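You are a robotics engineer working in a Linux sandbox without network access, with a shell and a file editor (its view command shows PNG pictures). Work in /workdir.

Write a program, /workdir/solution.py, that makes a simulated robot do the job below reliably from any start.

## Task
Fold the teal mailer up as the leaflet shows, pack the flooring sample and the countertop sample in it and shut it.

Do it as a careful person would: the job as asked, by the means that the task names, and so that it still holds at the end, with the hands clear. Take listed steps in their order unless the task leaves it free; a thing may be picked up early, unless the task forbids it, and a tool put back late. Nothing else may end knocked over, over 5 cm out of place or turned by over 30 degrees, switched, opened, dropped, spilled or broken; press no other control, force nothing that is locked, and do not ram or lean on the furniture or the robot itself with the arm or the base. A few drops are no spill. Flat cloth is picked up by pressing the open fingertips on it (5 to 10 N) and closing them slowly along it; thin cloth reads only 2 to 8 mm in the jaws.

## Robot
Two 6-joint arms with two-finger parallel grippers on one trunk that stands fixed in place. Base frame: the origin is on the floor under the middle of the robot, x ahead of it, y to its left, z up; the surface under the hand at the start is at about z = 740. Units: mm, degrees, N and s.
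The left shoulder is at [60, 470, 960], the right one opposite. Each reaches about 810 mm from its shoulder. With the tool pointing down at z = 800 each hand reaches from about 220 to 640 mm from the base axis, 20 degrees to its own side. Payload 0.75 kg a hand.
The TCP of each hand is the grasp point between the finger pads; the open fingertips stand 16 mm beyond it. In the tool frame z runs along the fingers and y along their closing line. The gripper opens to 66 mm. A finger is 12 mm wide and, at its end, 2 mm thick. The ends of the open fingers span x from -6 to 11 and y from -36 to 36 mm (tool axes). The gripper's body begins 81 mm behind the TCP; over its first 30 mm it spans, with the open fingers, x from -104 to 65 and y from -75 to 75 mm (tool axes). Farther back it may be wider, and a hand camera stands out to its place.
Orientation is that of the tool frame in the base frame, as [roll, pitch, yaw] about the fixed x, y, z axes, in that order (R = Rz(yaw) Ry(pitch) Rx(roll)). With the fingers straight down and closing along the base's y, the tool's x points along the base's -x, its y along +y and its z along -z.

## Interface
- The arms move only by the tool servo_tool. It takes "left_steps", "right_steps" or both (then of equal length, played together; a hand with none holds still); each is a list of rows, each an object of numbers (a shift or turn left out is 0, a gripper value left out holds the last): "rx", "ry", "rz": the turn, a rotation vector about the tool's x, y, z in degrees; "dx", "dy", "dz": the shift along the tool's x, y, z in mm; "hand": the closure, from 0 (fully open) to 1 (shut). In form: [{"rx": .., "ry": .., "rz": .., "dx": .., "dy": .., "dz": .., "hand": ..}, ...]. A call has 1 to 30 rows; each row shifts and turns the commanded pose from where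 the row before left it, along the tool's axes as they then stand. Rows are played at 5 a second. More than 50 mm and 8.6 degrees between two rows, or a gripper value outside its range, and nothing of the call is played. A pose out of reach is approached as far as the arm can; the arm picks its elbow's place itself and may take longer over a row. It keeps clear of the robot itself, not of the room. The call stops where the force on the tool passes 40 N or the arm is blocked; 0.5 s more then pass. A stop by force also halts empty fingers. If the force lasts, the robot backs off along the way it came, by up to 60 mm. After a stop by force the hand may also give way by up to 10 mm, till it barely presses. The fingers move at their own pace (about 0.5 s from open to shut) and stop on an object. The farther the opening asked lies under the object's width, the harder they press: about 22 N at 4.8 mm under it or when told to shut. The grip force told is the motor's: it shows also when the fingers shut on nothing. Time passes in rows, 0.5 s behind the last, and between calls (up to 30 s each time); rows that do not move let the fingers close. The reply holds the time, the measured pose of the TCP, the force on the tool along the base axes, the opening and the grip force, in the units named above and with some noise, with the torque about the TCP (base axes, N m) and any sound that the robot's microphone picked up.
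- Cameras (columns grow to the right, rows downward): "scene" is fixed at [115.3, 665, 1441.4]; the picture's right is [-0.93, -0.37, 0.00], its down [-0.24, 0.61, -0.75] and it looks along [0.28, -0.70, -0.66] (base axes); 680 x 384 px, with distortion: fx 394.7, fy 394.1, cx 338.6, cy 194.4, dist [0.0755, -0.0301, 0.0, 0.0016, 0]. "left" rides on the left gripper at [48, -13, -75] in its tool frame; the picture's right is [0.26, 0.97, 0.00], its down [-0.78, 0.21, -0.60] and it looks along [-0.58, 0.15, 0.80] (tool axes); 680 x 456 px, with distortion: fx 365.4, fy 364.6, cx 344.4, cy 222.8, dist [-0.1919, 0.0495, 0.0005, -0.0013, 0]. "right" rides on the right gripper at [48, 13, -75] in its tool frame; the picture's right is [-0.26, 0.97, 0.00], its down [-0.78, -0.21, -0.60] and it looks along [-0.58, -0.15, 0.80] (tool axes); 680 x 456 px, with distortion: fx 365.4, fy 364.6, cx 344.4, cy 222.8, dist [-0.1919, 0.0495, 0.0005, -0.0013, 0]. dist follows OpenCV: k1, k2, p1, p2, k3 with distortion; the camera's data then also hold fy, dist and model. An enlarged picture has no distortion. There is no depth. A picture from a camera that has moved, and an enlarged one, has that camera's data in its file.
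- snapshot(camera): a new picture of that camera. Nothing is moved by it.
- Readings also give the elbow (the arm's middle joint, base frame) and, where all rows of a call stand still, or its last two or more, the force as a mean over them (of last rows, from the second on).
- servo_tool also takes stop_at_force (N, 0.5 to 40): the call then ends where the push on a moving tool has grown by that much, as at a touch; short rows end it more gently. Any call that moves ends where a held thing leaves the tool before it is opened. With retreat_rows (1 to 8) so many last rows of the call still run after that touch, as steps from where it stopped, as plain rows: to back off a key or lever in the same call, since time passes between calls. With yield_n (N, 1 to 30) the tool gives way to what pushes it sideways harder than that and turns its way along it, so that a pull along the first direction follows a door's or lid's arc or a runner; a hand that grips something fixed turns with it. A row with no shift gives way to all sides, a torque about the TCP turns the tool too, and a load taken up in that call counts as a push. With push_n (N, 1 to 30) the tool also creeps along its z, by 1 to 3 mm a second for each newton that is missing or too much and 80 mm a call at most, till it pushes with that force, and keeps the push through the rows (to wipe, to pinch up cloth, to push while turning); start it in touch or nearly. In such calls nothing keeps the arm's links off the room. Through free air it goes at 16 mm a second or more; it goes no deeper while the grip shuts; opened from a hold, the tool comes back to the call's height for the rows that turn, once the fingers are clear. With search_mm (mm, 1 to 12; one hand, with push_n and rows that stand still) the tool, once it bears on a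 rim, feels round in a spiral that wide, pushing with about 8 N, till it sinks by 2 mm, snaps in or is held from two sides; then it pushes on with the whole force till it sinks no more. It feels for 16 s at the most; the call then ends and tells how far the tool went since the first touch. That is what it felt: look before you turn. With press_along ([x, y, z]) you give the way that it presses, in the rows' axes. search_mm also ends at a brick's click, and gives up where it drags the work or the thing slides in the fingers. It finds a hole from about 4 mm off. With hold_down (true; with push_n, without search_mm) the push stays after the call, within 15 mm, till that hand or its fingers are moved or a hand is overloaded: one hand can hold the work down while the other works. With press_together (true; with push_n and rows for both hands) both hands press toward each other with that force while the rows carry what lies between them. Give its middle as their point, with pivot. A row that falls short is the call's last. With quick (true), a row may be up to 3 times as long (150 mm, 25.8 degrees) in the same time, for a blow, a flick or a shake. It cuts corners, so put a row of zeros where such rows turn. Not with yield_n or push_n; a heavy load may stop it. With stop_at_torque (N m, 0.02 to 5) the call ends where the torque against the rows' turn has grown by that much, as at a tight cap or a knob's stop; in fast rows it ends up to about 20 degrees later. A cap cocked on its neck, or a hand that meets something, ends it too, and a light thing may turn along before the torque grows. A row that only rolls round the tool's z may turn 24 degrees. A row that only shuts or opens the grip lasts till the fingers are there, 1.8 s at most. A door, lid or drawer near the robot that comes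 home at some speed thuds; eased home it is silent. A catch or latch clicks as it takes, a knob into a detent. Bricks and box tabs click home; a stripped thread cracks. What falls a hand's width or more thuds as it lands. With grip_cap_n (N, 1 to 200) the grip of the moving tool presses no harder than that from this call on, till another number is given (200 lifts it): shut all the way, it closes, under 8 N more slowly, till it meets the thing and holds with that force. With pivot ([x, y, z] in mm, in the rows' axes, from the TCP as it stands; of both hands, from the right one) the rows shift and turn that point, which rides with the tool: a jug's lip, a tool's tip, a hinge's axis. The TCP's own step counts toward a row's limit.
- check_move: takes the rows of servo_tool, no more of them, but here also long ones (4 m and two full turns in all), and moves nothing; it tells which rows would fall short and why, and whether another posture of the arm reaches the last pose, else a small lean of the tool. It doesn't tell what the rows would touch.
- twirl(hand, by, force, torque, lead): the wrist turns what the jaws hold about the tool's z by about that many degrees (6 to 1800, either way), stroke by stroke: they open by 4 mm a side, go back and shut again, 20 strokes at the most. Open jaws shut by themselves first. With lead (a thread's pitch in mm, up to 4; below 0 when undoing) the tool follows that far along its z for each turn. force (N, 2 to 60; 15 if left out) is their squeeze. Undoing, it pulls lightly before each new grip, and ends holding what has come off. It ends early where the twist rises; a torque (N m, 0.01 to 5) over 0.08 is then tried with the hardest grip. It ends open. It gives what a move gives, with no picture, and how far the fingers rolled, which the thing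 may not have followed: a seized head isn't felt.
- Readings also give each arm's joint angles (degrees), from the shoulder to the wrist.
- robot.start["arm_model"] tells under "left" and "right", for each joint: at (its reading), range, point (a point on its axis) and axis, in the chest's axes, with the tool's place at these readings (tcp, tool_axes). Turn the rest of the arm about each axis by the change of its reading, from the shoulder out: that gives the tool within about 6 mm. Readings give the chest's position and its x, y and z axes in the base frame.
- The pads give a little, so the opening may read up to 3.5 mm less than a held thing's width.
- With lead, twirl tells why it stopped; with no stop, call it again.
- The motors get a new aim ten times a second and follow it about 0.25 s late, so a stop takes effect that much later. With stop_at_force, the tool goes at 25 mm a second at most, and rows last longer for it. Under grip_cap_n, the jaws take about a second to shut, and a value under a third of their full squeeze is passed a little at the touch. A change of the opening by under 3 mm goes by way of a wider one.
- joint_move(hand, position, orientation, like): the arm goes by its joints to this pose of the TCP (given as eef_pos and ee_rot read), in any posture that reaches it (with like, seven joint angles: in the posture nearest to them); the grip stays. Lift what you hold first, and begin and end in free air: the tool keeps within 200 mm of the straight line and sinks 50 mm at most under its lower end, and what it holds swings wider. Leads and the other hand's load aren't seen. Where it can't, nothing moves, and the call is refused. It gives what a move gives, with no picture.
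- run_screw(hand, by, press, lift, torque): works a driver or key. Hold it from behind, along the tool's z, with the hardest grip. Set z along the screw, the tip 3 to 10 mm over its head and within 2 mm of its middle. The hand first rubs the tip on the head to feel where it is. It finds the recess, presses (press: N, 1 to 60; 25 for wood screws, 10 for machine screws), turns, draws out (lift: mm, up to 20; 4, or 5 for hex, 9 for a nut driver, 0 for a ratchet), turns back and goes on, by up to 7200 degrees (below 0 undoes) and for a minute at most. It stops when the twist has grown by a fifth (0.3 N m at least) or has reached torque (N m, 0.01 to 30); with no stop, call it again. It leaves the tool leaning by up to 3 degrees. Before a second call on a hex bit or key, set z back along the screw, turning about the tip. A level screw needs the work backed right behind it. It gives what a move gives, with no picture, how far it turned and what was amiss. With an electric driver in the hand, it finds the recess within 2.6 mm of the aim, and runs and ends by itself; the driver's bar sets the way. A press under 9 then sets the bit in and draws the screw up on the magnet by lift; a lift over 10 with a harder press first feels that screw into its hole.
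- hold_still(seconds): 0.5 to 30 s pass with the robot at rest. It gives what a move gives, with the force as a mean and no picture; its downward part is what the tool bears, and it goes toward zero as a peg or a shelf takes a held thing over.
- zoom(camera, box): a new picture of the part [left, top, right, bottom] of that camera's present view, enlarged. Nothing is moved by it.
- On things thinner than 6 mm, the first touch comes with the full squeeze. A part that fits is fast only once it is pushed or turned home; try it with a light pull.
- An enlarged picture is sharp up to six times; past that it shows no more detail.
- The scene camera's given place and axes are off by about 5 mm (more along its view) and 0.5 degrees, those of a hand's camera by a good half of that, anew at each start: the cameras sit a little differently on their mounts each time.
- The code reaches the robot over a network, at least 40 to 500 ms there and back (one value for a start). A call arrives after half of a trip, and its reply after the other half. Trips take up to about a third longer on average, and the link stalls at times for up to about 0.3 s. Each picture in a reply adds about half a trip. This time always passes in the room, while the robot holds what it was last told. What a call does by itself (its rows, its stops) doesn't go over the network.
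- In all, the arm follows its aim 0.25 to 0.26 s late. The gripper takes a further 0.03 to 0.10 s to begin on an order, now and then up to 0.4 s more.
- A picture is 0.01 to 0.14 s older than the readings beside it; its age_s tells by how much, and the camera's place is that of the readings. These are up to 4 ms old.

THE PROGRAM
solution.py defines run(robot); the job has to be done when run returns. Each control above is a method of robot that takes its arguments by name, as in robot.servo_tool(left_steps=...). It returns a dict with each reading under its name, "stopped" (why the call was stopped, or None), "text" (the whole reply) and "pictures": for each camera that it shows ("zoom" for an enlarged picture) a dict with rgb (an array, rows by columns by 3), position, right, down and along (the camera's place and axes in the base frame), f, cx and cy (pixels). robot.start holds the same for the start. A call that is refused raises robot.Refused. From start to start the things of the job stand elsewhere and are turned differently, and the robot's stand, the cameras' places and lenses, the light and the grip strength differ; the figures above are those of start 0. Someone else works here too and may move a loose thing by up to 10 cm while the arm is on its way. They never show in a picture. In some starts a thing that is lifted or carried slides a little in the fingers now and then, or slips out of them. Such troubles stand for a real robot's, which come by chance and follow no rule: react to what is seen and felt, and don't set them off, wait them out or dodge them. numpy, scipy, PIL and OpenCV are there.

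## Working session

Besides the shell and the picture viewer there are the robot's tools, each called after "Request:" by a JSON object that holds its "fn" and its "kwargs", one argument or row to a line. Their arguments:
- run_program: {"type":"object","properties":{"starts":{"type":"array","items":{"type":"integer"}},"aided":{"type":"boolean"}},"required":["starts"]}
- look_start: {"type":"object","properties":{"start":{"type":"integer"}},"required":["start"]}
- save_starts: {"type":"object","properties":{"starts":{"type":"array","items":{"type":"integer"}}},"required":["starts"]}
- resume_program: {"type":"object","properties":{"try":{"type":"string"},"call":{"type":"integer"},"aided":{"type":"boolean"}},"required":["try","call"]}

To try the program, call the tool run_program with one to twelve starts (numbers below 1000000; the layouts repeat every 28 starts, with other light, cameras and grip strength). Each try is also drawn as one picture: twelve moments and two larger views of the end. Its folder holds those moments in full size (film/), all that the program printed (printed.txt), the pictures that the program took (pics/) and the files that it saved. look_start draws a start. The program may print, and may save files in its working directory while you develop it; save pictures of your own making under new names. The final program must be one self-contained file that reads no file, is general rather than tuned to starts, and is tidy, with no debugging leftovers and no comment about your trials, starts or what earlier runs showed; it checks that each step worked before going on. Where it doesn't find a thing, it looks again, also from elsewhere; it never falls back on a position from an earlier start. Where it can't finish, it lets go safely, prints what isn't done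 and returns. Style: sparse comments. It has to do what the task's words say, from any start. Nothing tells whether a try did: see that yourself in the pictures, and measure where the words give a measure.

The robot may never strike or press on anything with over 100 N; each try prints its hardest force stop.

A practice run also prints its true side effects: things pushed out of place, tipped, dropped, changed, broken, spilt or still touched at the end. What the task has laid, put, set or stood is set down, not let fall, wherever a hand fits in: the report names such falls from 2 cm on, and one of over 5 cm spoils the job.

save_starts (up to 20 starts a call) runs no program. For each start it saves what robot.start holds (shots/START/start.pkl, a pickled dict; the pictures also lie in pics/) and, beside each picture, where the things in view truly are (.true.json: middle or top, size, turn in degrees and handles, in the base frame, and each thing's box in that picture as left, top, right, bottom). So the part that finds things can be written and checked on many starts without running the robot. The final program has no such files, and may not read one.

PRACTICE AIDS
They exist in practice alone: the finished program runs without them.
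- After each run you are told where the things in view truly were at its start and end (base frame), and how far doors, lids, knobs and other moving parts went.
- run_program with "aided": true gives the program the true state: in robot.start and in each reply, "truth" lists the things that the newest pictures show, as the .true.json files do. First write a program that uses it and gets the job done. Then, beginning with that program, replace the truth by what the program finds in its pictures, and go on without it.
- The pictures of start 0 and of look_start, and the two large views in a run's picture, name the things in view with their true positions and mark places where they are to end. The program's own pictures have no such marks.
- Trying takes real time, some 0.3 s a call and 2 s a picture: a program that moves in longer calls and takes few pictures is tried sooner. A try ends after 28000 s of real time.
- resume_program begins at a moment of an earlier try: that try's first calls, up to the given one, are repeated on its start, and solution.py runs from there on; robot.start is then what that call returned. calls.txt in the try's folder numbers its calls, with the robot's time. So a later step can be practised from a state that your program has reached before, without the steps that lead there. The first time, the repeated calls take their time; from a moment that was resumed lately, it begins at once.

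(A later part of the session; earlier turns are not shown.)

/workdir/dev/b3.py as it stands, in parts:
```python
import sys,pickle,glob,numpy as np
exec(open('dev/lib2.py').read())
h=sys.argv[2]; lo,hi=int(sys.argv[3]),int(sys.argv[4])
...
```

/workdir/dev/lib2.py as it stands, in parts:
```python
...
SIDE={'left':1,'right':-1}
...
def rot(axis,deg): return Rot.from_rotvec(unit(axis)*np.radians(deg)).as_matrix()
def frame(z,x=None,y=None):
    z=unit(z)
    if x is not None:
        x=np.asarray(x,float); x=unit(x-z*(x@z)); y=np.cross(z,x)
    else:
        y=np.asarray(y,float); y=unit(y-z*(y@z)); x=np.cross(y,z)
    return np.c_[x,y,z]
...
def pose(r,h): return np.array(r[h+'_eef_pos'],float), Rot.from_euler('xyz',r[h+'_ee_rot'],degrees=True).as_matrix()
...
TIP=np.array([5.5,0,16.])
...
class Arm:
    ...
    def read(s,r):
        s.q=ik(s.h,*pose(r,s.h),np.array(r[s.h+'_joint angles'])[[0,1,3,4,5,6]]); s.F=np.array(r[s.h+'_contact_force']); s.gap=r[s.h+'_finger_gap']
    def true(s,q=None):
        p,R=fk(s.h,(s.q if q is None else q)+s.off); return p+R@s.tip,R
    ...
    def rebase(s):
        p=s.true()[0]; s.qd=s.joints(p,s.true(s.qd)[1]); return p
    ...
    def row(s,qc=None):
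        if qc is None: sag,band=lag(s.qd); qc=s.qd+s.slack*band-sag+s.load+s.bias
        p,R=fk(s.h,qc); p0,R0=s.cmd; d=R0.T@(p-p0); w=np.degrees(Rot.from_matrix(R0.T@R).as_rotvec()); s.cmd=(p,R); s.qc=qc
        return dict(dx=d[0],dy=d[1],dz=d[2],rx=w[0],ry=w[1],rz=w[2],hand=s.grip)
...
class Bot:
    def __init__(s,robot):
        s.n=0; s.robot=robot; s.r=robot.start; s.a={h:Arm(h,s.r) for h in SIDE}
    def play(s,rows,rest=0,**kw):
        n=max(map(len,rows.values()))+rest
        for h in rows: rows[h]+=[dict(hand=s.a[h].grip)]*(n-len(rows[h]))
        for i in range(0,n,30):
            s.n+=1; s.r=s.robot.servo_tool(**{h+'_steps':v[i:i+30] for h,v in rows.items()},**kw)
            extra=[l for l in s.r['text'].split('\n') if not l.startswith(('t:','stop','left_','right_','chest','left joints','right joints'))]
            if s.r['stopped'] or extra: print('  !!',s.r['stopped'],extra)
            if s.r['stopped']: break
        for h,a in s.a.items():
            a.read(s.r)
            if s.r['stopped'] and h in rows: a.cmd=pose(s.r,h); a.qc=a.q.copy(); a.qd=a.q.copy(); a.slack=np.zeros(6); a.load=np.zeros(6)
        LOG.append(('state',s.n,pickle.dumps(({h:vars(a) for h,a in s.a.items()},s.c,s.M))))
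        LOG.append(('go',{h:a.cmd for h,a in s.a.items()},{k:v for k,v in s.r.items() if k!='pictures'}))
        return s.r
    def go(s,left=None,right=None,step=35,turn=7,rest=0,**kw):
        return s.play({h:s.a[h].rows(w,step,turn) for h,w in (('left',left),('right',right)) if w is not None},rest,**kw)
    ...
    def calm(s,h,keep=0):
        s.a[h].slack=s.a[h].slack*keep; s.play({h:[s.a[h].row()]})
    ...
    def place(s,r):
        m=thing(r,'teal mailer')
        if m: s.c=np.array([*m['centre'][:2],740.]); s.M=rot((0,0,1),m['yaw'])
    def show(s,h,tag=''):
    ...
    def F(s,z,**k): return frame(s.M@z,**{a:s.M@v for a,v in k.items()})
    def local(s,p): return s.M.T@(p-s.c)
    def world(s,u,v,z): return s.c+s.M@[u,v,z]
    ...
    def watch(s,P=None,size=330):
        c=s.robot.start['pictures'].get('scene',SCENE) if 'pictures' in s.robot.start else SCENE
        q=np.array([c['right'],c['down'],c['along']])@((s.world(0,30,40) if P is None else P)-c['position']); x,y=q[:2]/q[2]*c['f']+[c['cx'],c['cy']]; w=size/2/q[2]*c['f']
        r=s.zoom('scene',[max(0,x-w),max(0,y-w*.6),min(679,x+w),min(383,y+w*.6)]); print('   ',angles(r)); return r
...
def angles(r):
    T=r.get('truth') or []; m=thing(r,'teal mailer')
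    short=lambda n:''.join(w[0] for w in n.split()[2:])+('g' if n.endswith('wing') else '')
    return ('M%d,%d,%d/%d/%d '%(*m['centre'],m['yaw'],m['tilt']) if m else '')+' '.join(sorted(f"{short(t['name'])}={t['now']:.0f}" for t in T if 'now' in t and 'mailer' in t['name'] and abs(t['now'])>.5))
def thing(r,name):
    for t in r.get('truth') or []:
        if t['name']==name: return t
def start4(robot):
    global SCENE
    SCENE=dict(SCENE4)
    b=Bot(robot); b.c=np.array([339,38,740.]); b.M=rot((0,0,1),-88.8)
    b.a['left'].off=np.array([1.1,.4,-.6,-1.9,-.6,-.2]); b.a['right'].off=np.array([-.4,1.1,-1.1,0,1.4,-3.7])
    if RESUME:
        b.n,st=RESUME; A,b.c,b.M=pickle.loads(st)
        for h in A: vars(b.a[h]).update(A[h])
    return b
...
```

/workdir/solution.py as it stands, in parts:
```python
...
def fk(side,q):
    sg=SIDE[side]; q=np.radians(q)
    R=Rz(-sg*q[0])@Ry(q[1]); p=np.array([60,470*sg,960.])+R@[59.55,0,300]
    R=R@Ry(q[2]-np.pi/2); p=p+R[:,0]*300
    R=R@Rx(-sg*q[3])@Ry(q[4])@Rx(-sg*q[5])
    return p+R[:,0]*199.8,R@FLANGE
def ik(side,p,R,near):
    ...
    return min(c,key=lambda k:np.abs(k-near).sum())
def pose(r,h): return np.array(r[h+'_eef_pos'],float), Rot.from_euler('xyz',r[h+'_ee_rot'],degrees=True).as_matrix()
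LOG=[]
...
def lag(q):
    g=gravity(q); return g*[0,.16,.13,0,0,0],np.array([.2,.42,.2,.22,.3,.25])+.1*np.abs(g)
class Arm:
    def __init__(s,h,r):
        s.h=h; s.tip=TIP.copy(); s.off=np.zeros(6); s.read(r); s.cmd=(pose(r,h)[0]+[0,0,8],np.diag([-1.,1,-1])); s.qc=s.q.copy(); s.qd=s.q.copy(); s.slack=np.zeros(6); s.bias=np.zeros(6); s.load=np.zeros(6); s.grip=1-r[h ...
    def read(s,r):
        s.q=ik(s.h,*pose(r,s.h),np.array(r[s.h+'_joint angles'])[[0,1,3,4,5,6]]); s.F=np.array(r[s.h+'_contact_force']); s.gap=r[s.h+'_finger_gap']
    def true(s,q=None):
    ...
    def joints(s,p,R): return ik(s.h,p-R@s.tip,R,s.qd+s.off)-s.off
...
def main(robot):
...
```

```bash
cd /workdir
grep -n "HALF" -A8 dev/geo.py | head -40; cat dev/mont.py; cat dev/geo.py | sed -n 1,200p | wc -l
```

```text
19:HALF=[(10.5,-121.6),(90,-121.6),(90,-119),(114.5,-118.8),(140.2,-103.5),(140.2,-61),None,(143,-58),(158.3,-58),(158.3,-53.8),(226,-51.2),(226,-43),None,(226,-17),(226,17),None,(226,43),(226,51.2),(158.3,53.8),(158.3,58),(143,58),None,(140.2,61),(140.2,103.5),(114.5,118.5),(100,118.5),None,(100,129),(111,137.3),(122.5,149.5),(136.5,169),(136.5,204),(81.8,225),(81.8,231),(77,231),(77,268),(74.5,277),(70.3,283),(64.6,287.4),(56,290),(0,290)]
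20-def samples(step=4):
21-    P=[];N=[]
22:    for a,b in zip(HALF,HALF[1:]):
23-        if a is None or b is None: continue
24-        a=np.array(a,float);b=np.array(b,float);L=np.linalg.norm(b-a)
25-        if L<7: continue
26-        t=(b-a)/L;n=np.array([t[1],-t[0]]);k=max(1,int((L-3)/step))
27-        for s in (np.arange(k)+.5)/k*(L-3)+1.5:
28-            for m in (1,-1): P.append((a+t*s)*[m,1]);N.append(n*[m,1])
29-    return np.array(P),np.array(N)
30-def tealness(rgb):
import sys,glob
from PIL import Image, ImageDraw
def mont(files,out='dev/t.png',cols=3,w=680):
    ims=[Image.open(f).convert('RGB') for f in files]
    ims=[i.resize((w,int(i.height*w/i.width))) for i in ims]
    h=max(i.height for i in ims); rows=(len(ims)+cols-1)//cols
    W=Image.new('RGB',(w*cols,h*rows))
    for k,(i,f) in enumerate(zip(ims,files)):
        ImageDraw.Draw(i).text((4,4),f.split('/')[-1][:-4],fill='red',font_size=18); W.paste(i,(w*(k%cols),h*(k//cols)))
    W.save(out)
if __name__=='__main__':
    cols=int(sys.argv[1]); w=int(sys.argv[2]); mont(sys.argv[3:],cols=cols,w=w)
89
```

```bash
cd /workdir; cat dev/geo.py | head -75; python3 - <<'E'
import json
for t in json.load(open('shots/4/pics/000_scene.true.json'))[:4] if __import__('os').path.exists('shots/4/pics/000_scene.true.json') else []: print(t)
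E
ls shots/4 shots/4/pics
```

```text
import numpy as np, cv2, pickle
from scipy.spatial.transform import Rotation as Rot
np.set_printoptions(precision=1,suppress=True,linewidth=200)
def proj(pic,P):
    P=np.asarray(P,float); C=np.c_[pic['right'],pic['down'],pic['along']]
    q=(P-pic['position'])@C; x=q[...,0]/q[...,2]; y=q[...,1]/q[...,2]
    if 'dist' in pic:
        k1,k2,p1,p2,k3=pic['dist']; r2=x*x+y*y; g=1+k1*r2+k2*r2*r2+k3*r2**3
        x,y=x*g+2*p1*x*y+p2*(r2+2*x*x), y*g+p1*(r2+2*y*y)+2*p2*x*y
    return np.stack([pic['f']*x+pic['cx'],pic.get('fy',pic['f'])*y+pic['cy']],-1)
def ortho(pic,c,yaw,z=743,box=(-250,250,-150,310),s=2):
    u=np.array([np.cos(np.radians(yaw)),np.sin(np.radians(yaw)),0]); v=np.array([-u[1],u[0],0])
    U,V=np.meshgrid(np.arange(box[0],box[1],1/s),np.arange(box[3],box[2],-1/s))
    P=np.array([c[0],c[1],z])+U[...,None]*u+V[...,None]*v
    m=proj(pic,P).astype(np.float32)
    return cv2.remap(pic['rgb'],m[...,0],m[...,1],cv2.INTER_CUBIC)
from scipy.ndimage import map_coordinates
from scipy.optimize import least_squares
HALF=[(10.5,-121.6),(90,-121.6),(90,-119),(114.5,-118.8),(140.2,-103.5),(140.2,-61),None,(143,-58),(158.3,-58),(158.3,-53.8),(226,-51.2),(226,-43),None,(226,-17),(226,17),None,(226,43),(226,51.2),(158.3,53.8),(158.3,58),(143,58),None,(140.2,61),(140.2,103.5),(114.5,118.5),(100,118.5),None,(100,129),(111,137.3),(122.5,149.5),(136.5,169),(136.5,204),(81.8,225),(81.8,231),(77,231),(77,268),(74.5,277),(70.3,283),(64.6,287.4),(56,290),(0,290)]
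def samples(step=4):
    P=[];N=[]
    for a,b in zip(HALF,HALF[1:]):
        if a is None or b is None: continue
        a=np.array(a,float);b=np.array(b,float);L=np.linalg.norm(b-a)
        if L<7: continue
        t=(b-a)/L;n=np.array([t[1],-t[0]]);k=max(1,int((L-3)/step))
        for s in (np.arange(k)+.5)/k*(L-3)+1.5:
            for m in (1,-1): P.append((a+t*s)*[m,1]);N.append(n*[m,1])
    return np.array(P),np.array(N)
def tealness(rgb):
    f=rgb.astype(np.float32)+6
    return np.log(f[...,1]/f[...,0])
def camfix(pic,x):
    R=Rot.from_rotvec(np.radians(x[3:6])).as_matrix()
    q=dict(pic); q['position']=pic['position']+x[:3]
    C=np.c_[pic['right'],pic['down'],pic['along']]; u,_,vt=np.linalg.svd(C); C=R@u@vt
    q['right'],q['down'],q['along']=C.T
    return q
def fitcam(pic,c,yaw,x=None,ztop=742.6):
    P,N=samples(); a=np.radians(yaw); M=np.array([[np.cos(a),np.sin(a),0],[-np.sin(a),np.cos(a),0]])
    W=P@M+[c[0],c[1],ztop]; Nw=N@M
    T=cv2.GaussianBlur(tealness(pic['rgb']),(0,0),.8); V=cv2.GaussianBlur(pic['rgb'].astype(np.float32).mean(2),(0,0),.8)
    h,w=T.shape; x=np.zeros(6) if x is None else x
    for rad in (45,35,25,15,10,6,4,3,3):
        q=camfix(pic,x); p=proj(q,W); t=proj(q,W+np.cross([0,0,1],Nw))-p; t/=np.linalg.norm(t,axis=1)[:,None]
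        n=np.c_[t[:,1],-t[:,0]]; n*=np.sign(((proj(q,W+Nw)-p)*n).sum(1))[:,None]
        s=np.arange(-rad-4,rad+4.1,.5); S=p[:,None]+n[:,None]*s[None,:,None]
        t=map_coordinates(T,[S[...,1],S[...,0]],order=1,cval=np.nan); v=map_coordinates(V,[S[...,1],S[...,0]],order=1,cval=np.nan)
        g=t[:,6:-10]-t[:,10:-6]; ok=(t[:,:-16]>.5)&(t[:,16:]<.35)&(v[:,16:]>.85*v[:,:-16])
        g=np.where(ok,np.nan_to_num(g),0); k=g.argmax(1); good=g.max(1)>.12
        E=(p+n*s[8:-8][k][:,None])[good]; n=n[good]; Wg=W[good]
        f=lambda x: np.r_[((proj(camfix(pic,x),Wg)-E)*n).sum(1),x[:3]/(8 if rad<12 else 1),x[3:]/5]
        r=least_squares(f,x,loss='cauchy',f_scale=max(.7,rad/5)); x=r.x
    fitcam.last=(Wg,E,n,np.nonzero(good)[0],r.fun[:-6])
    return x,good.sum(),np.median(np.abs(r.fun[:-6]))
def fk(side,q):
    """q degrees (6). returns tcp, R, joint points, joint axes"""
    sg=1 if side=='left' else -1
    q=np.radians(q); Rz=lambda a:Rot.from_rotvec([0,0,a]).as_matrix(); Ry=lambda a:Rot.from_rotvec([0,a,0]).as_matrix(); Rx=lambda a:Rot.from_rotvec([a,0,0]).as_matrix()
    p=np.array([60,470*sg,960.]); P=[];A=[]
    R=Rz(-sg*q[0]); P.append(p);A.append(np.array([0,0,-sg*1.]))
    P.append(p);A.append(R[:,1]); R=R@Ry(q[1]); p=p+R@[59.55,0,300]
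    P.append(p);A.append(R[:,1]); R=R@Ry(q[2]-np.pi/2); p=p+R@[300,0,0]
    P.append(p);A.append(-sg*R[:,0]); R=R@Rx(-sg*q[3])
    P.append(p);A.append(R[:,1]); R=R@Ry(q[4])
    P.append(p);A.append(-sg*R[:,0]); R=R@Rx(-sg*q[5]); p=p+R@[199.8,0,0]
    return p,R@np.array([[0,0,1],[0,1,0],[-1,0,0.]]),np.array(P),np.array(A)

def rays(pic,px):
    px=np.asarray(px,float).reshape(-1,1,2); K=np.array([[pic['f'],0,pic['cx']],[0,pic.get('fy',pic['f']),pic['cy']],[0,0,1]])
    n=cv2.undistortPointsIter(px,K,np.asarray(pic.get('dist',np.zeros(5)),float),None,None,(3,50,1e-9)).reshape(-1,2)
    return np.c_[n,np.ones(len(n))]@np.array([pic['right'],pic['down'],pic['along']])
def onplane(pic,px,z):
    d=rays(pic,px); return pic['position']+d*((z-pic['position'][2])/d[:,2])[:,None]
def toolcam(pic,r,h):
shots/4:
pics
start.pkl

shots/4/pics:
000_left.json
000_left.png
000_left.true.json
000_right.json
000_right.png
000_right.true.json
000_scene.json
000_scene.png
000_scene.true.jsonTraceback (most recent call last):
  File "<stdin>", line 2, in <module>
KeyError: slice(None, 4, None)
```

```bash
cd /workdir; cat > dev/s1.py <<'E'
HAND={1:'right',-1:'left'}
UP=np.array([0,0,1.]); FREE=(0,0,0)
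def cs(a): return np.cos(np.radians(a)),np.sin(np.radians(a))
def ang(b,name):
    t=thing(b.r,'teal mailer '+name); return t['now'] if t else -99
def land(b,force=8,step=2.5,**start):
    go=dict(start); k=0
    P={h:b.a[h].true(b.a[h].qd) for h in start}
    while go and k<10:
        k+=1; z={h:b.a[h].true()[0][2] for h in go}
        b.go(**{h:[(P[h][0]-UP*k*step,P[h][1])] for h in go})
        go={h:1 for h in go if k==1 or z[h]-b.a[h].true()[0][2]>.45*step}
    b.go(**{h:[(b.a[h].rebase(),None,None,-force*UP)] for h in start})
def holdpose(b,s,lean=30):
    c,n=cs(lean); return frame((0,s*n,-c),x=(-1,0,0))
def hold(b,spots,force=18,lean=30):
    for s in spots: b.a[HAND[s]].tip=TIP.copy()
    b.go(**{HAND[s]:[(b.world(*uv,90),holdpose(b,s,lean),1,FREE),(b.world(*uv,7),None)] for s,uv in spots.items()})
    land(b,force,**{HAND[s]:1 for s in spots})
    for s in spots: b.calm(HAND[s])
def lift(b,*hs,z=90):
    w={}
    for h in hs:
        p,R=b.a[h].true(b.a[h].qd); w[h]=[(p+3*UP,R,None,FREE),(np.array((p[0],p[1],740+z)),R)]
    b.go(**w)
def park(b,s,x=330,y=230,z=900):
    b.a[HAND[s]].tip=TIP.copy(); b.go(**{HAND[s]:[((x,-s*y,z),holdpose(b,s,20),None,FREE)]})
def drag(b,c,yaw=-90,v=40):
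    hold(b,{1:(60,v),-1:(-60,v)},12)
    uv={h:b.local(b.a[h].true()[0]) for h in SIDE}; y0=np.degrees(np.arctan2(b.M[1,0],b.M[0,0])); c0=b.c; c=np.array([*c,740.])
    n=int(2+abs(yaw-y0)/8)
    b.go(**{h:[(c0+(c-c0)*t+rot(UP,y0+(yaw-y0)*t)@uv[h],None,None,-12*UP) for t in np.arange(1,n+1)/n] for h in SIDE},step=10)
    lift(b,'left','right'); b.place(b.r); print(b.n,'drag',angles(b.r))
FLAP={'tuck flap':(1,(35,231),(0,1),59,20),'front wall':(1,(45,-56.6),(0,-1),65,20)}
for s,w in HAND.items():
    FLAP.update({w+' lid wing':(s,(s*81.8,186),(s,0),54.7,20),w+' back ear':(s,(s*90,82),(s,0),50.2,0),w+' inner wall':(s,(s*165,0),(s,0),61,0)})
class Flap:
    def __init__(f,b,name):
        s,H,n,f.L,lean=FLAP[name]; f.h=HAND[s]; f.H=b.world(*H,0); f.n=b.M@[*n,0]
        side=b.M@((0,-1,0) if n[0] else (s,0,0)); c,k=cs(lean)
        f.R0=frame(-c*UP-k*side,x=side); f.sg=np.sign(f.R0[:,1]@f.n); f.x=10.5 if lean else 5.5
    def R(f,tilt): return rot(np.cross(UP,f.n),tilt)@f.R0
    def at(f,a,z): return f.H+a*f.n+z*UP
def pry(b,name,top=30):
    b.place(b.r); f=Flap(b,name); h=f.h; a=b.a[h]; edge=np.array([f.x,f.sg*33,16]); a.tip=edge
    b.go(**{h:[(f.at(f.L+5,70),f.R(6),0,FREE),(f.at(f.L+5,4),None)]}); land(b,15,**{h:1}); E=a.true()[0]
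    b.go(**{h:[(a.rebase(),f.R(2.6),0,-15*UP)]}); a.tip=edge*[1,-1,1]; P=a.true(a.qd)[0]
    b.go(**{h:[(P,f.R(-2),0,-15*UP)]}); P=a.true()[0]; err=np.degrees((P[2]-E[2]-3)/67)
    b.go(**{h:[(a.rebase(),f.R(2+err),0,-15*UP)]})
    a.grip=1.; b.play({h:[a.row()]},rest=5,grip_cap_n=7); g=a.gap
    a.tip=np.array([f.x,-f.sg*(g/2+1),16]); P=a.rebase()
    b.go(**{h:[(P,f.R(-top),1,-15*UP)]},turn=4,rest=5); t=ang(b,name); g1=a.gap
    b.go(**{h:[(P,None,0,-3*UP),(P,None,0,FREE),(P+15*UP,None),(P+80*UP,f.R(0))]})
    b.z[name]=E[2]-740
    print(b.n,name,'z %.1f err %.1f gap %.1f %.1f top %.0f'%(E[2]-740,err,g,g1,t),angles(b.r))
def fold(b,name,tilt,wait):
    b.place(b.r); f=Flap(b,name); h=f.h; a=b.a[h]; a.tip=np.array([f.x,f.sg*33,16]); L=f.L; z=b.z[name]; R=f.R(tilt); c,k=cs(tilt); r=L-12
    arc=lambda t,r=r:f.at(r*cs(t)[0],z+2+r*cs(t)[1])
    way=[f.at(L*cs(t)[0]-3-12*k,z+max(2,L*cs(t)[1]-12*c)) for t in range(10,76-tilt,8)]+[arc(t) for t in np.linspace(85-tilt,176,10)]
    b.go(**{h:[(f.at(L+10,80),R,0,FREE),(f.at(L+10,z+3),R)]})
    b.go(**{h:[(p,R) for p in way]+[(way[-1],R,0,-6*UP)]},step=10); t=ang(b,name)
    b.n+=1; b.robot.hold_still(seconds=wait)
    b.go(**{h:[(arc(t),R,0,FREE) for t in range(160,79,-20)]+[(arc(75,L+8),R),(arc(80,L+45),R)]},step=20)
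    print(b.n,name,'flat %.0f'%t,angles(b.r))
def s_drag1(b): b.place(b.r); drag(b,(265,0)); park(b,-1)
def s_pryR(b):
    pry(b,'tuck flap',45); pry(b,'right lid wing'); pry(b,'right back ear'); b.watch()
def s_foldR(b):
    b.place(b.r); hold(b,{-1:(-50,145)}); fold(b,'right back ear',30,8); fold(b,'right lid wing',30,12); fold(b,'tuck flap',0,25); b.watch(); lift(b,'left'); park(b,1)
def s_pryL(b):
    pry(b,'left lid wing'); pry(b,'left back ear')
def s_foldL(b):
    b.place(b.r); hold(b,{1:(10,90)}); fold(b,'left back ear',30,8); fold(b,'left lid wing',30,12); b.watch(); lift(b,'right')
def steps(robot,*names):
    b=start4(robot)
    for n in names: print('==',n,'from call',b.n); globals()['s_'+n](b)
    print('== end',b.n)
E
python3 - <<'E'
s=open('dev/lib2.py').read()
s=s.replace("s.n=0; s.robot=robot;","s.n=0; s.z={}; s.robot=robot;").replace("s.c,s.M))))","s.c,s.M,s.z))))").replace("A,b.c,b.M=pickle.loads(st)","A,b.c,b.M,b.z=pickle.loads(st)")
s=s.replace("if m: s.c=","if m and m['tilt']<5: s.c=")
open('dev/lib2.py','w').write(s)
E
cat > dev/mk.py <<'E'
import sys,pickle,glob
src=open('dev/lib2.py').read()+''.join(open(f).read() for f in sorted(glob.glob('dev/s[0-9].py')))
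src+=f"def main(robot): steps(robot,*{sys.argv[1].split(',')})\n"
if len(sys.argv)>2:
    d=glob.glob(f'runs/{int(sys.argv[2]):03d}_*')[0]; st=[l for l in pickle.load(open(d+'/log.pkl','rb')) if l[0]=='state' and l[1]<=int(sys.argv[3])][-1]
    src+=f'RESUME=({int(sys.argv[3])},{st[2]!r})\n'; print(d,st[1])
open('solution.py','w').write(src)
E
python3 dev/mk.py drag1,pryR,foldR,pryL,foldL; python3 -c "import solution"
```

```text
(no output)
```

Request:
{"fn": "run_program", "kwargs": {
  "starts": [4],
  "aided": true
}}

```text
start 4: the program crashed; ended at 42 s after 26 calls; force stops 1, the hardest at 40 N; side effects: none; picture: runs/025_start4/film.png
truly, at the start (base frame, mm): teal mailer middle [339.0, 38.0, 741.0], turned -89.0 degrees; flooring sample middle [428.0, -337.0, 748.0], turned 99.0 degrees; teal mailer inside top [343.0, 38.0, 743.0], turned -89.0 degrees; countertop sample middle [332.0, 350.0, 748.0], turned 54.0 degrees; teal mailer left back ear middle [425.0, 155.0, 741.0], turned to 0.0 degrees (shut 90.0, open 0.0); teal mailer left wall top middle [337.0, 200.0, 741.0], turned to 0.0 degrees (shut 90.0, open 0.0); teal mailer left inner wall middle [336.0, 235.0, 741.0], turned to 0.0 degrees (shut 90.0, open 0.0); teal mailer left outer wall middle [337.0, 164.0, 741.0], turned to -0.0 degrees (shut 90.0, open 0.0); teal mailer left lid wing middle [514.0, 147.0, 741.0], turned to 0.0 degrees (shut 90.0, open 0.0); teal mailer right wall top middle [341.0, -124.0, 741.0], turned to 0.0 degrees (shut 90.0, open 0.0); teal mailer back wall middle [428.0, 40.0, 741.0], turned to -0.0 degrees (shut 90.0, open 0.0); teal mailer right outer wall middle [341.0, -88.0, 741.0], turned to -0.0 degrees (shut 90.0, open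 0.0); teal mailer right inner wall middle [342.0, -159.0, 741.0], turned to 0.0 degrees (shut 90.0, open 0.0); teal mailer left front ear middle [250.0, 152.0, 741.0], turned to -0.0 degrees (shut 90.0, open 0.0); teal mailer lid middle [515.0, 41.0, 741.0], turned to -0.0 degrees (shut 90.0, open 0.0); teal mailer right front ear middle [253.0, -78.0, 741.0], turned to -0.0 degrees (shut 90.0, open 0.0)
truly, at the end (base frame, mm): teal mailer middle [278.0, 3.0, 742.0], turned -92.0 degrees; flooring sample middle [428.0, -337.0, 748.0], turned 99.0 degrees; countertop sample middle [332.0, 350.0, 748.0], turned 54.0 degrees; teal mailer right lid wing middle [452.0, -108.0, 742.0], turned to 0.2 degrees (shut 90.0, open 0.0); teal mailer lid middle [455.0, -2.0, 742.0], turned to 0.0 degrees (shut 90.0, open 0.0); teal mailer tuck flap middle [539.0, -5.0, 742.0], turned to 0.2 degrees (shut 90.0, open 0.0); teal mailer left inner wall middle [284.0, 200.0, 742.0], turned to -0.0 degrees (shut 90.0, open 0.0); teal mailer right back ear middle [363.0, -115.0, 742.0], turned to 0.1 degrees (shut 90.0, open 0.0); teal mailer left wall top middle [283.0, 164.0, 742.0], turned to -0.0 degrees (shut 90.0, open 0.0); teal mailer back wall middle [368.0, 0.0, 742.0], turned to -0.0 degrees (shut 90.0, open 0.0); teal mailer left outer wall middle [282.0, 128.0, 742.0], turned to 0.0 degrees (shut 90.0, open 0.0); teal mailer left back ear middle [369.0, 115.0, 742.0], turned to 0.1 degrees (shut 90.0, open 0.0); teal mailer left lid wing middle [458.0, 103.0, 742.0], turned to 0.0 degrees (shut 90.0, open 0.0); teal mailer left front ear middle [194.0, 120.0, 742.0], turned to 0.0 degrees (shut 90.0, open 0.0); teal mailer right outer wall middle [275.0, -123.0, 742.0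], turned to 0.1 degrees (shut 90.0, open 0.0); mailer leaflet middle [764.0, -22.0, 873.0], turned -91.0 degrees
truly, parts that move: teal mailer left back ear turns from 90 (shut) to 0 (open) degrees: 0 at the start, 0 to 0.1 on the way, 0.1 at the end; teal mailer left wall top turns from 90 (shut) to 0 (open) degrees: 0 at the start, 0 to 0 on the way, -0 at the end; teal mailer left inner wall turns from 90 (shut) to 0 (open) degrees: 0 at the start, 0 to 0 on the way, -0 at the end; teal mailer left outer wall turns from 90 (shut) to 0 (open) degrees: -0 at the start, -0 to 0.2 on the way, 0 at the end; teal mailer left lid wing turns from 90 (shut) to 0 (open) degrees: 0 at the start, 0 to 0 on the way, 0 at the end; teal mailer right wall top turns from 90 (shut) to 0 (open) degrees: 0 at the start, 0 to 0 on the way, -0 at the end; teal mailer back wall turns from 90 (shut) to 0 (open) degrees: -0 at the start, -0 to -0 on the way, -0 at the end; teal mailer right outer wall turns from 90 (shut) to 0 (open) degrees: -0 at the start, -0 to 0.1 on the way, 0.1 at the end
== drag1 from call 0
11 drag M278,3,742/-91/0 
== pryR from call 12
  !! None ['right hand out of reach, approached as far as the arm can: row 15 (row 15: joint 2 at its end (1 is at the shoulder); short by 32.0 mm and 0.0 degrees)']
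  !! stopped in row 1 (right hand): the force on the tool passed its limit at 40 N (the readings are from after the stop); the commanded pose is now the measured one []
25 tuck flap z 45.3 err -36.8 gap 0.0 0.0 top 0 M278,3,742/-92/0 
real 64
Traceback (most recent call last):
  File "solution.py", line 155, in run
    try: main(robot)
         ~~~~^^^^^^^
  File "solution.py", line 235, in main
    def main(robot): steps(robot,*['drag1', 'pryR', 'foldR', 'pryL', 'foldL'])
                     ~~~~~^^^^^^^^^^^^^^^^^^^^^^^^^^^^^^^^^^^^^^^^^^^^^^^^^^^^
  File "solution.py", line 233, in steps
    for n in names: print('==',n,'from call',b.n); globals()['s_'+n](b)
                                                   ~~~~~~~~~~~~~~~~~^^^
  File "solution.py", line 224, in s_pryR
    pry(b,'tuck flap',45); pry(b,'right lid wing'); pry(b,'right back ear'); b.watch()
                           ~~~^^^^^^^^^^^^^^^^^^^^
  File "solution.py", line 203, in pry
    b.go(**{h:[(f.at(f.L+5,70),f.R(6),0,FREE),(f.at(f.L+5,4),None)]}); land(b,15,**{h:1}); E=a.true()[0]
    ~~~~^^^^^^^^^^^^^^^^^^^^^^^^^^^^^^^^^^^^^^^^^^^^^^^^^^^^^^^^^^^^^
  File "solution.py", line 96, in go
    return s.play({h:s.a[h].rows(w,step,turn) for h,w in (('left',left),('right',right)) if w is not None},rest,**kw)
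           ~~~~~~^^^^^^^^^^^^^^^^^^^^^^^^^^^^^^^^^^^^^^^^^^^^^^^^^^^^^^^^^^^^^^^^^^^^^^^^^^^^^^^^^^^^^^^^^^^^^^^^^^^^
  File "solution.py", line 85, in play
    s.n+=1; s.r=s.robot.servo_tool(**{h+'_steps':v[i:i+30] for h,v in rows.items()},**kw)
                ~~~~~~~~~~~~~~~~~~^^^^^^^^^^^^^^^^^^^^^^^^^^^^^^^^^^^^^^^^^^^^^^^^^^^^^^^
Refused: row 15 steps farther than a row can; nothing moved
```

```bash
cd /workdir; cat > dev/dry.py <<'E'
"""python3 dev/dry.py : run solution.py on a kinematic fake; prints per step the least margins"""
import sys,pickle,numpy as np,builtins
sys.path.insert(0,'.'); import solution as S
from scipy.spatial.transform import Rotation as Rot
st=pickle.load(open('shots/4/start.pkl','rb'))
RANGE={h:np.array([j['range'] for j in st['arm_model'][h]['joints']])[[0,1,3,4,5,6]] for h in S.SIDE}
def grid(x,y,z): return np.array([[a,b,c] for a in np.linspace(*x) for b in np.linspace(*y) for c in np.linspace(*z)])
BODY=np.r_[grid((-20,25,3),(-75,75,7),(-111,-81,2)),grid((-104,65,8),(-30,30,3),(-111,-81,2)),grid((-40,40,3),(-35,35,3),(-230,-111,5))]
class Fake:
    def __init__(s):
        s.start=dict(st); s.start['truth']=[]; s.cmd={}; s.q={}; s.g={}; s.m={}; s.t=0; s.calls=0
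    def attach(s,b):
        s.b=b
        for h,a in b.a.items(): s.cmd[h]=a.cmd; s.q[h]=a.q.copy(); s.g[h]=a.grip
    def note(s,k,v):
        if v<s.m.get(k,(1e9,))[0]: s.m[k]=(v,s.b.n)
    def reply(s):
        r=dict(stopped=None,text='t:',truth=[],pictures={'zoom':None,'left':None,'right':None,'scene':None})
        for h in S.SIDE:
            p,R=S.fk(h,s.q[h]); r[h+'_eef_pos']=p; r[h+'_ee_rot']=Rot.from_matrix(R).as_euler('xyz',degrees=True); r[h+'_joint angles']=np.insert(s.q[h],2,0); r[h+'_contact_force']=np.zeros(3); r[h+'_finger_gap']=66*(1-s.g[h]) if s.g[h]<1 or not s.cap else 60.
        return r
    cap=False
    def servo_tool(s,left_steps=None,right_steps=None,**kw):
        s.calls+=1; s.cap=kw.get('grip_cap_n',200)<10; W={h:w for h,w in (('left',left_steps),('right',right_steps)) if w}
        for i in range(len(next(iter(W.values())))):
            s.t+=.2
            for h,w in W.items():
                r=w[i]; p,R=s.cmd[h]; d=np.array([r.get(k,0) for k in ('dx','dy','dz')]); t=np.array([r.get(k,0) for k in ('rx','ry','rz')])
                s.note('row',min(50-np.linalg.norm(d),(8.6-np.linalg.norm(t))*5))
                p=p+R@d; R=R@Rot.from_rotvec(np.radians(t)).as_matrix(); s.cmd[h]=(p,R); s.g[h]=r.get('hand',s.g[h]); a=s.b.a[h]
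                s.note(h[0]+'reach',603-np.linalg.norm(p-R[:,2]*199.8-[60,470*S.SIDE[h],960]))
                q=S.ik(h,p,R,s.q[h]); s.note(h[0]+'dq',25-np.abs(q-s.q[h]).max()); lim=np.minimum(q-RANGE[h][:,0],RANGE[h][:,1]-q); s.note(h[0]+'lim%d'%(lim.argmin()+1),lim.min()); s.note(h[0]+'q5',abs(q[4]))
                q=q+S.lag(q)[0]-a.slack*S.lag(q)[1]-a.load; P,Q=a.true(q)
                if P[2]<740: q=a.joints(P+[0,0,740-P[2]],Q)
                s.q[h]=q
            B={}
            for h in S.SIDE:
                p,R=S.fk(h,s.q[h]+s.b.a[h].off); B[h]=p+BODY@R.T
                s.note(h[0]+'low',B[h][:,2].min()-740); s.note(h[0]+'plate',np.maximum(B[h][:,0]-178,B[h][:,2]-833).min())
            s.note('hands',np.linalg.norm(B['left'][:,None]-B['right'],axis=2).min())
        return s.reply()
    def hold_still(s,seconds): s.t+=seconds; return s.reply()
    def zoom(s,**k): return s.reply()
    snapshot=zoom
f=Fake(); real=builtins.print
b=S.start4(f); f.attach(b); S.print=lambda *a,**k:None; S.DRY=True
LIM=dict(reach=25,dq=5,lim=12,q5=15,low=35,plate=20,hands=35,row=0)
for n in sys.argv[1].split(','):
    f.m={}; t=f.t; c=b.n; getattr(S,'s_'+n)(b)
    real(n,'calls',c,b.n,'%.0fs'%(f.t-t),' '.join('%s=%.0f@%d'%(k,*v) for k,v in f.m.items() if v[0]<[x for j,x in LIM.items() if j in k][0]))
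E
python3 - <<'E'
import pickle
st=pickle.load(open('shots/4/start.pkl','rb')); m=st['arm_model']['left']; print(m.keys() if isinstance(m,dict) else m)
print([j['range'] for j in m['joints']])
s=open('dev/s1.py').read()
s=s.replace("lift(b,'left','right'); b.place(b.r)","lift(b,'left','right'); b.c=c; b.M=rot(UP,yaw); b.place(b.r)").replace("(35,231),(0,1),59,20)","(40,231),(0,1),59,33)")
open('dev/s1.py','w').write(s)
E
python3 dev/mk.py drag1; python3 dev/dry.py drag1,pryR,foldR,pryL,foldL
```

```text
dict_keys(['at', 'range', 'point', 'axis', 'slides', 'tcp', 'tool_axes'])Traceback (most recent call last):
  File "<stdin>", line 3, in <module>
KeyError: 'joints'
Traceback (most recent call last):
  File "/workdir/dev/dry.py", line 6, in <module>
    RANGE={h:np.array([j['range'] for j in st['arm_model'][h]['joints']])[[0,1,3,4,5,6]] for h in S.SIDE}
                                           ~~~~~~~~~~~~~~~~~~^^^^^^^^^^
KeyError: 'joints'
```

```bash
cd /workdir; sed -i "s/np.array(\[j\['range'\] for j in st\['arm_model'\]\[h\]\['joints'\]\])/np.array(st['arm_model'][h]['range'])/" dev/dry.py
python3 - <<'E'
import pickle
st=pickle.load(open('shots/4/start.pkl','rb')); print(st['arm_model']['left']['range'],st['arm_model']['right']['range'])
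s=open('dev/s1.py').read()
s=s.replace("lift(b,'left','right'); b.place(b.r)","lift(b,'left','right'); b.c=c; b.M=rot(UP,yaw); b.place(b.r)").replace("(35,231),(0,1),59,20)","(40,231),(0,1),59,33)")
open('dev/s1.py','w').write(s)
E
python3 dev/mk.py drag1; python3 dev/dry.py drag1,pryR,foldR,pryL,foldL
```

```text
[[-175.0, 175.0], [-104.0, 70.0], [0.0, 0.0], [2.0, 178.0], [-175.0, 175.0], [-105.0, 126.0], [-175.0, 175.0]] [[-175.0, 175.0], [-104.0, 70.0], [0.0, 0.0], [2.0, 178.0], [-175.0, 175.0], [-105.0, 126.0], [-175.0, 175.0]]
drag1 calls 0 11 7s 
pryR calls 11 45 29s row=-5@23 rreach=18@12 rdq=-61@22 rlim2=3@16 rq5=1@22 rlow=24@21 rlim6=-70@22
foldR calls 45 67 75s row=-6@64 hands=27@58 rlim2=9@61 rq5=9@58
pryL calls 67 89 17s row=-1@79 llim2=7@77
foldL calls 89 106 38s hands=12@102 lq5=11@102
```

```bash
cd /workdir; python3 - <<'E'
s=open('dev/s1.py').read()
s=s.replace("(40,231),(0,1),59,33)","(42,231),(0,1),59,0)").replace("(0,-1),65,20)","(0,-1),65,0)").replace("54.7,20)","54.7,0)")
s=s.replace("drag(b,(265,0))","drag(b,(310,-30),-125)").replace("'tuck flap',45","'tuck flap'").replace("'tuck flap',0,25","'tuck flap',25,25")
s=s.replace("def s_pryL(b):","def s_drag2(b): b.place(b.r); drag(b,(350,-10),-65,0); park(b,1)\ndef s_pryL(b):")
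s=s.replace("""def holdpose(b,s,lean=30):
    c,n=cs(lean); return frame((0,s*n,-c),x=(-1,0,0))""","""def holdpose(b,s,lean=30):
    c,n=cs(lean); return frame((0,s*n,-c),x=(-1,0,0))""")
open('dev/s1.py','w').write(s)
s=open('dev/lib2.py').read()
s=s.replace("def go(s,left=None,right=None,step=35,turn=7","def go(s,left=None,right=None,step=35,turn=6")
open('dev/lib2.py','w').write(s)
E
python3 dev/mk.py drag1; python3 dev/dry.py drag1,pryR,foldR,drag2,pryL,foldL
```

```text
drag1 calls 0 11 8s 
pryR calls 11 45 28s 
foldR calls 45 67 77s row=-4@66 lreach=7@46 ldq=5@46 hands=10@62 llim2=-2@51 rdq=-37@53 rq5=2@54
drag2 calls 67 78 9s 
pryL calls 78 100 17s row=-2@90 lreach=-3@88 ldq=4@89 llim2=-11@88
foldL calls 100 117 38s hands=12@109 lq5=13@108
```

```bash
cd /workdir; cat > dev/q.py <<'E'
import sys; sys.path.insert(0,'.'); from solution import *
def Q(h,p,R,tip=TIP):
    p=np.array(p,float)-R@tip; q=ik(h,p,R,np.array([40,30,70,0,80,40.])); d=np.linalg.norm(p-R[:,2]*199.8-[60,470*SIDE[h],960]); return '(d%.0f q2=%.0f q4=%.0f q5=%.0f q6=%.0f)'%(d,q[1],q[3],q[4],q[5])
class B(Bot):
    def __init__(s,c,yaw): s.c=np.array([*c,740.]); s.M=rot(UP,yaw)
if __name__=='__main__':
  for c,yaw,names in (((310,-30),-125,['tuck flap','right lid wing','right back ear']),((310,0),-110,['tuck flap','right lid wing','right back ear']),((350,-10),-65,['left lid wing','left back ear','front wall']),((350,30),-65,['left lid wing','left back ear','front wall'])):
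    b=B(c,yaw); print(c,yaw)
    for n in names:
        f=Flap(b,n); t=np.array([5.5,33*f.sg,16])
        print(' ',n,f.at(f.L,0)[:2],'pry',Q(f.h,f.at(f.L+5,0),f.R(6),t),Q(f.h,f.at(f.L-12,0),f.R(-30),t*[1,-1,1]),'fold',Q(f.h,f.at(f.L+10,0),f.R(25),t),Q(f.h,f.at(-f.L+12,5),f.R(25),t))
E
python3 dev/q.py
```

```text
(310, -30) -125
  tuck flap [ 523.5 -230.7] pry (d524 q2=49 q4=6 q5=62 q6=-30) (d491 q2=45 q4=-39 q5=49 q6=8) fold (d563 q2=58 q4=21 q5=82 q6=-39) (d507 q2=47 q4=25 q5=68 q6=-35)
  right lid wing [ 384.1 -248.5] pry (d399 q2=31 q4=4 q5=35 q6=66) (d481 q2=44 q4=-9 q5=79 q6=76) fold (d329 q2=24 q4=55 q5=13 q6=12) (d428 q2=35 q4=23 q5=22 q6=51)
  right back ear [ 296.8 -191.9] pry (d371 q2=28 q4=1 q5=31 q6=83) (d457 q2=40 q4=-3 q5=76 q6=86) fold (d295 q2=21 q4=68 q5=4 q6=15) (d393 q2=31 q4=10 q5=14 q6=75)
(310, 0) -110
  tuck flap [ 568.1 -138.7] pry (d608 q2=79 q4=5 q5=93 q6=-36) (d562 q2=59 q4=-32 q5=55 q6=-13) fold (d656 q2=80 q4=19 q5=105 q6=-39) (d586 q2=65 q4=21 q5=89 q6=-36)
  right lid wing [ 438.1 -191.9] pry (d477 q2=41 q4=5 q5=46 q6=53) (d551 q2=56 q4=-14 q5=90 q6=64) fold (d416 q2=34 q4=37 q5=26 q6=19) (d503 q2=46 q4=23 q5=36 q6=42)
  right back ear [ 339.1 -159.8] pry (d424 q2=34 q4=4 q5=38 q6=65) (d505 q2=48 q4=-9 q5=83 q6=75) fold (d355 q2=27 q4=46 q5=15 q6=20) (d445 q2=37 q4=22 q5=24 q6=50)
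(350, -10) -65
  left lid wing [460.9 192.3] pry (d495 q2=44 q4=4 q5=49 q6=57) (d571 q2=61 q4=-13 q5=96 q6=66) fold (d431 q2=36 q4=33 q5=27 q6=26) (d522 q2=49 q4=19 q5=38 q6=48)
  left back ear [365.1 151.7] pry (d448 q2=37 q4=3 q5=41 q6=69) (d530 q2=52 q4=-8 q5=88 q6=76) fold (d376 q2=29 q4=37 q5=16 q6=33) (d468 q2=41 q4=17 q5=27 q6=58)
  front wall [ 258.8 -102.2] pry (d426 q2=34 q4=-6 q5=39 q6=-49) (d498 q2=46 q4=15 q5=80 q6=-65) fold (d367 q2=28 q4=-47 q5=23 q6=-4) (d468 q2=40 q4=-27 q5=31 q6=-36)
(350, 30) -65
  left lid wing [460.9 232.3] pry (d474 q2=41 q4=5 q5=46 q6=52) (d547 q2=55 q4=-14 q5=89 q6=64) fold (d413 q2=34 q4=38 q5=26 q6=17) (d499 q2=45 q4=23 q5=35 q6=41)
  left back ear [365.1 191.7] pry (d420 q2=33 q4=4 q5=38 q6=64) (d501 q2=47 q4=-10 q5=82 q6=75) fold (d351 q2=27 q4=48 q5=15 q6=17) (d440 q2=37 q4=23 q5=24 q6=49)
  front wall [258.8 -62.2] pry (d461 q2=39 q4=-5 q5=44 q6=-47) (d531 q2=52 q4=16 q5=85 q6=-62) fold (d405 q2=33 q4=-41 q5=28 q6=-10) (d502 q2=46 q4=-24 q5=37 q6=-37)
```

```bash
cd /workdir; python3 - <<'E'
s=open('dev/s1.py').read()
s=s.replace("drag(b,(310,-30),-125)","drag(b,(310,-25),-118)").replace("drag(b,(350,-10),-65,0)","drag(b,(350,15),-68,0)")
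s=s.replace("""def holdpose(b,s,lean=30):
    c,n=cs(lean); return frame((0,s*n,-c),x=(-1,0,0))""","""def holdpose(b,s,lean=30):
    c,n=cs(lean); return frame((0,s*n,-c),x=(-1,0,0))
def leaning(b,s,lean):
    c,n=cs(lean); return b.F((-s*n,0,-c),x=(0,-1,0))""")
s=s.replace("def hold(b,spots,force=18,lean=30):","def hold(b,spots,force=18,lean=30,pose=holdpose):").replace("(b.world(*uv,90),holdpose(b,s,lean),1,FREE)","(b.world(*uv,90),pose(b,s,lean),1,FREE)")
s=s.replace("def __init__(f,b,name):\n        s,H,n,f.L,lean=FLAP[name];","def __init__(f,b,name,lean=0):\n        s,H,n,f.L,_=FLAP[name];")
s=s.replace("def fold(b,name,tilt,wait):\n    b.place(b.r); f=Flap(b,name)","def fold(b,name,wait,tilt=8,lean=0):\n    b.place(b.r); f=Flap(b,name,lean)")
s=s.replace("def pry(b,name,top=30)","def pry(b,name,top=35)")
a=s.index('def s_foldR'); e=s.index('def s_drag2')
s=s[:a]+"""def s_foldR(b):
    b.place(b.r); hold(b,{-1:(-60,0)}); fold(b,'right back ear',8); fold(b,'right lid wing',12); lift(b,'left')
def s_foldT(b):
    b.place(b.r); hold(b,{-1:(-70,138)},lean=38,pose=leaning); fold(b,'tuck flap',25,lean=15); b.watch(); lift(b,'left')
"""+s[e:]
s=s.replace("hold(b,{1:(10,90)}); fold(b,'left back ear',30,8); fold(b,'left lid wing',30,12)","hold(b,{1:(60,0)}); fold(b,'left back ear',8); fold(b,'left lid wing',12)")
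open('dev/s1.py','w').write(s)
E
python3 dev/mk.py drag1; python3 dev/dry.py drag1,pryR,foldR,foldT,drag2,pryL,foldL
```

```text
drag1 calls 0 11 8s 
pryR calls 11 45 30s row=-1@23 rlim2=9@32
foldR calls 45 61 38s 
foldT calls 61 74 38s row=-2@74 lreach=-3@66 ldq=-13@62 llim2=-13@67 llow=30@74 hands=31@70
drag2 calls 74 85 9s ldq=-8@75
pryL calls 85 107 17s row=-1@97 lreach=-3@95 ldq=1@96 llim2=-12@95
foldL calls 107 124 38s hands=34@118 llim2=10@120
```

```bash
cd /workdir; python3 - <<'E'
s=open('dev/s1.py').read()
s=s.replace("lean=38,pose=leaning","lean=38").replace("def pry(b,name,top=35):\n    b.place(b.r); f=Flap(b,name)","def pry(b,name,top=35,lean=0):\n    b.place(b.r); f=Flap(b,name,lean)")
s=s.replace("pry(b,'left lid wing')","pry(b,'left lid wing',lean=20)").replace("pry(b,'right lid wing')","pry(b,'right lid wing',lean=10)").replace("(350,15),-68","(340,20),-66")
open('dev/s1.py','w').write(s)
s=open('dev/lib2.py').read()
s=s.replace("step=35,turn=6","step=30,turn=5.5")
open('dev/lib2.py','w').write(s)
E
python3 dev/mk.py drag1,pryR,foldR,foldT,drag2,pryL,foldL; python3 dev/dry.py drag1,pryR,foldR,foldT,drag2,pryL,foldL
```

```text
drag1 calls 0 11 8s 
pryR calls 11 45 31s rlim2=11@32
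foldR calls 45 61 38s 
foldT calls 61 74 39s llim2=9@67 llow=30@65 hands=29@70
drag2 calls 74 85 10s 
pryL calls 85 107 19s llim2=5@95
foldL calls 107 124 38s hands=35@118
```

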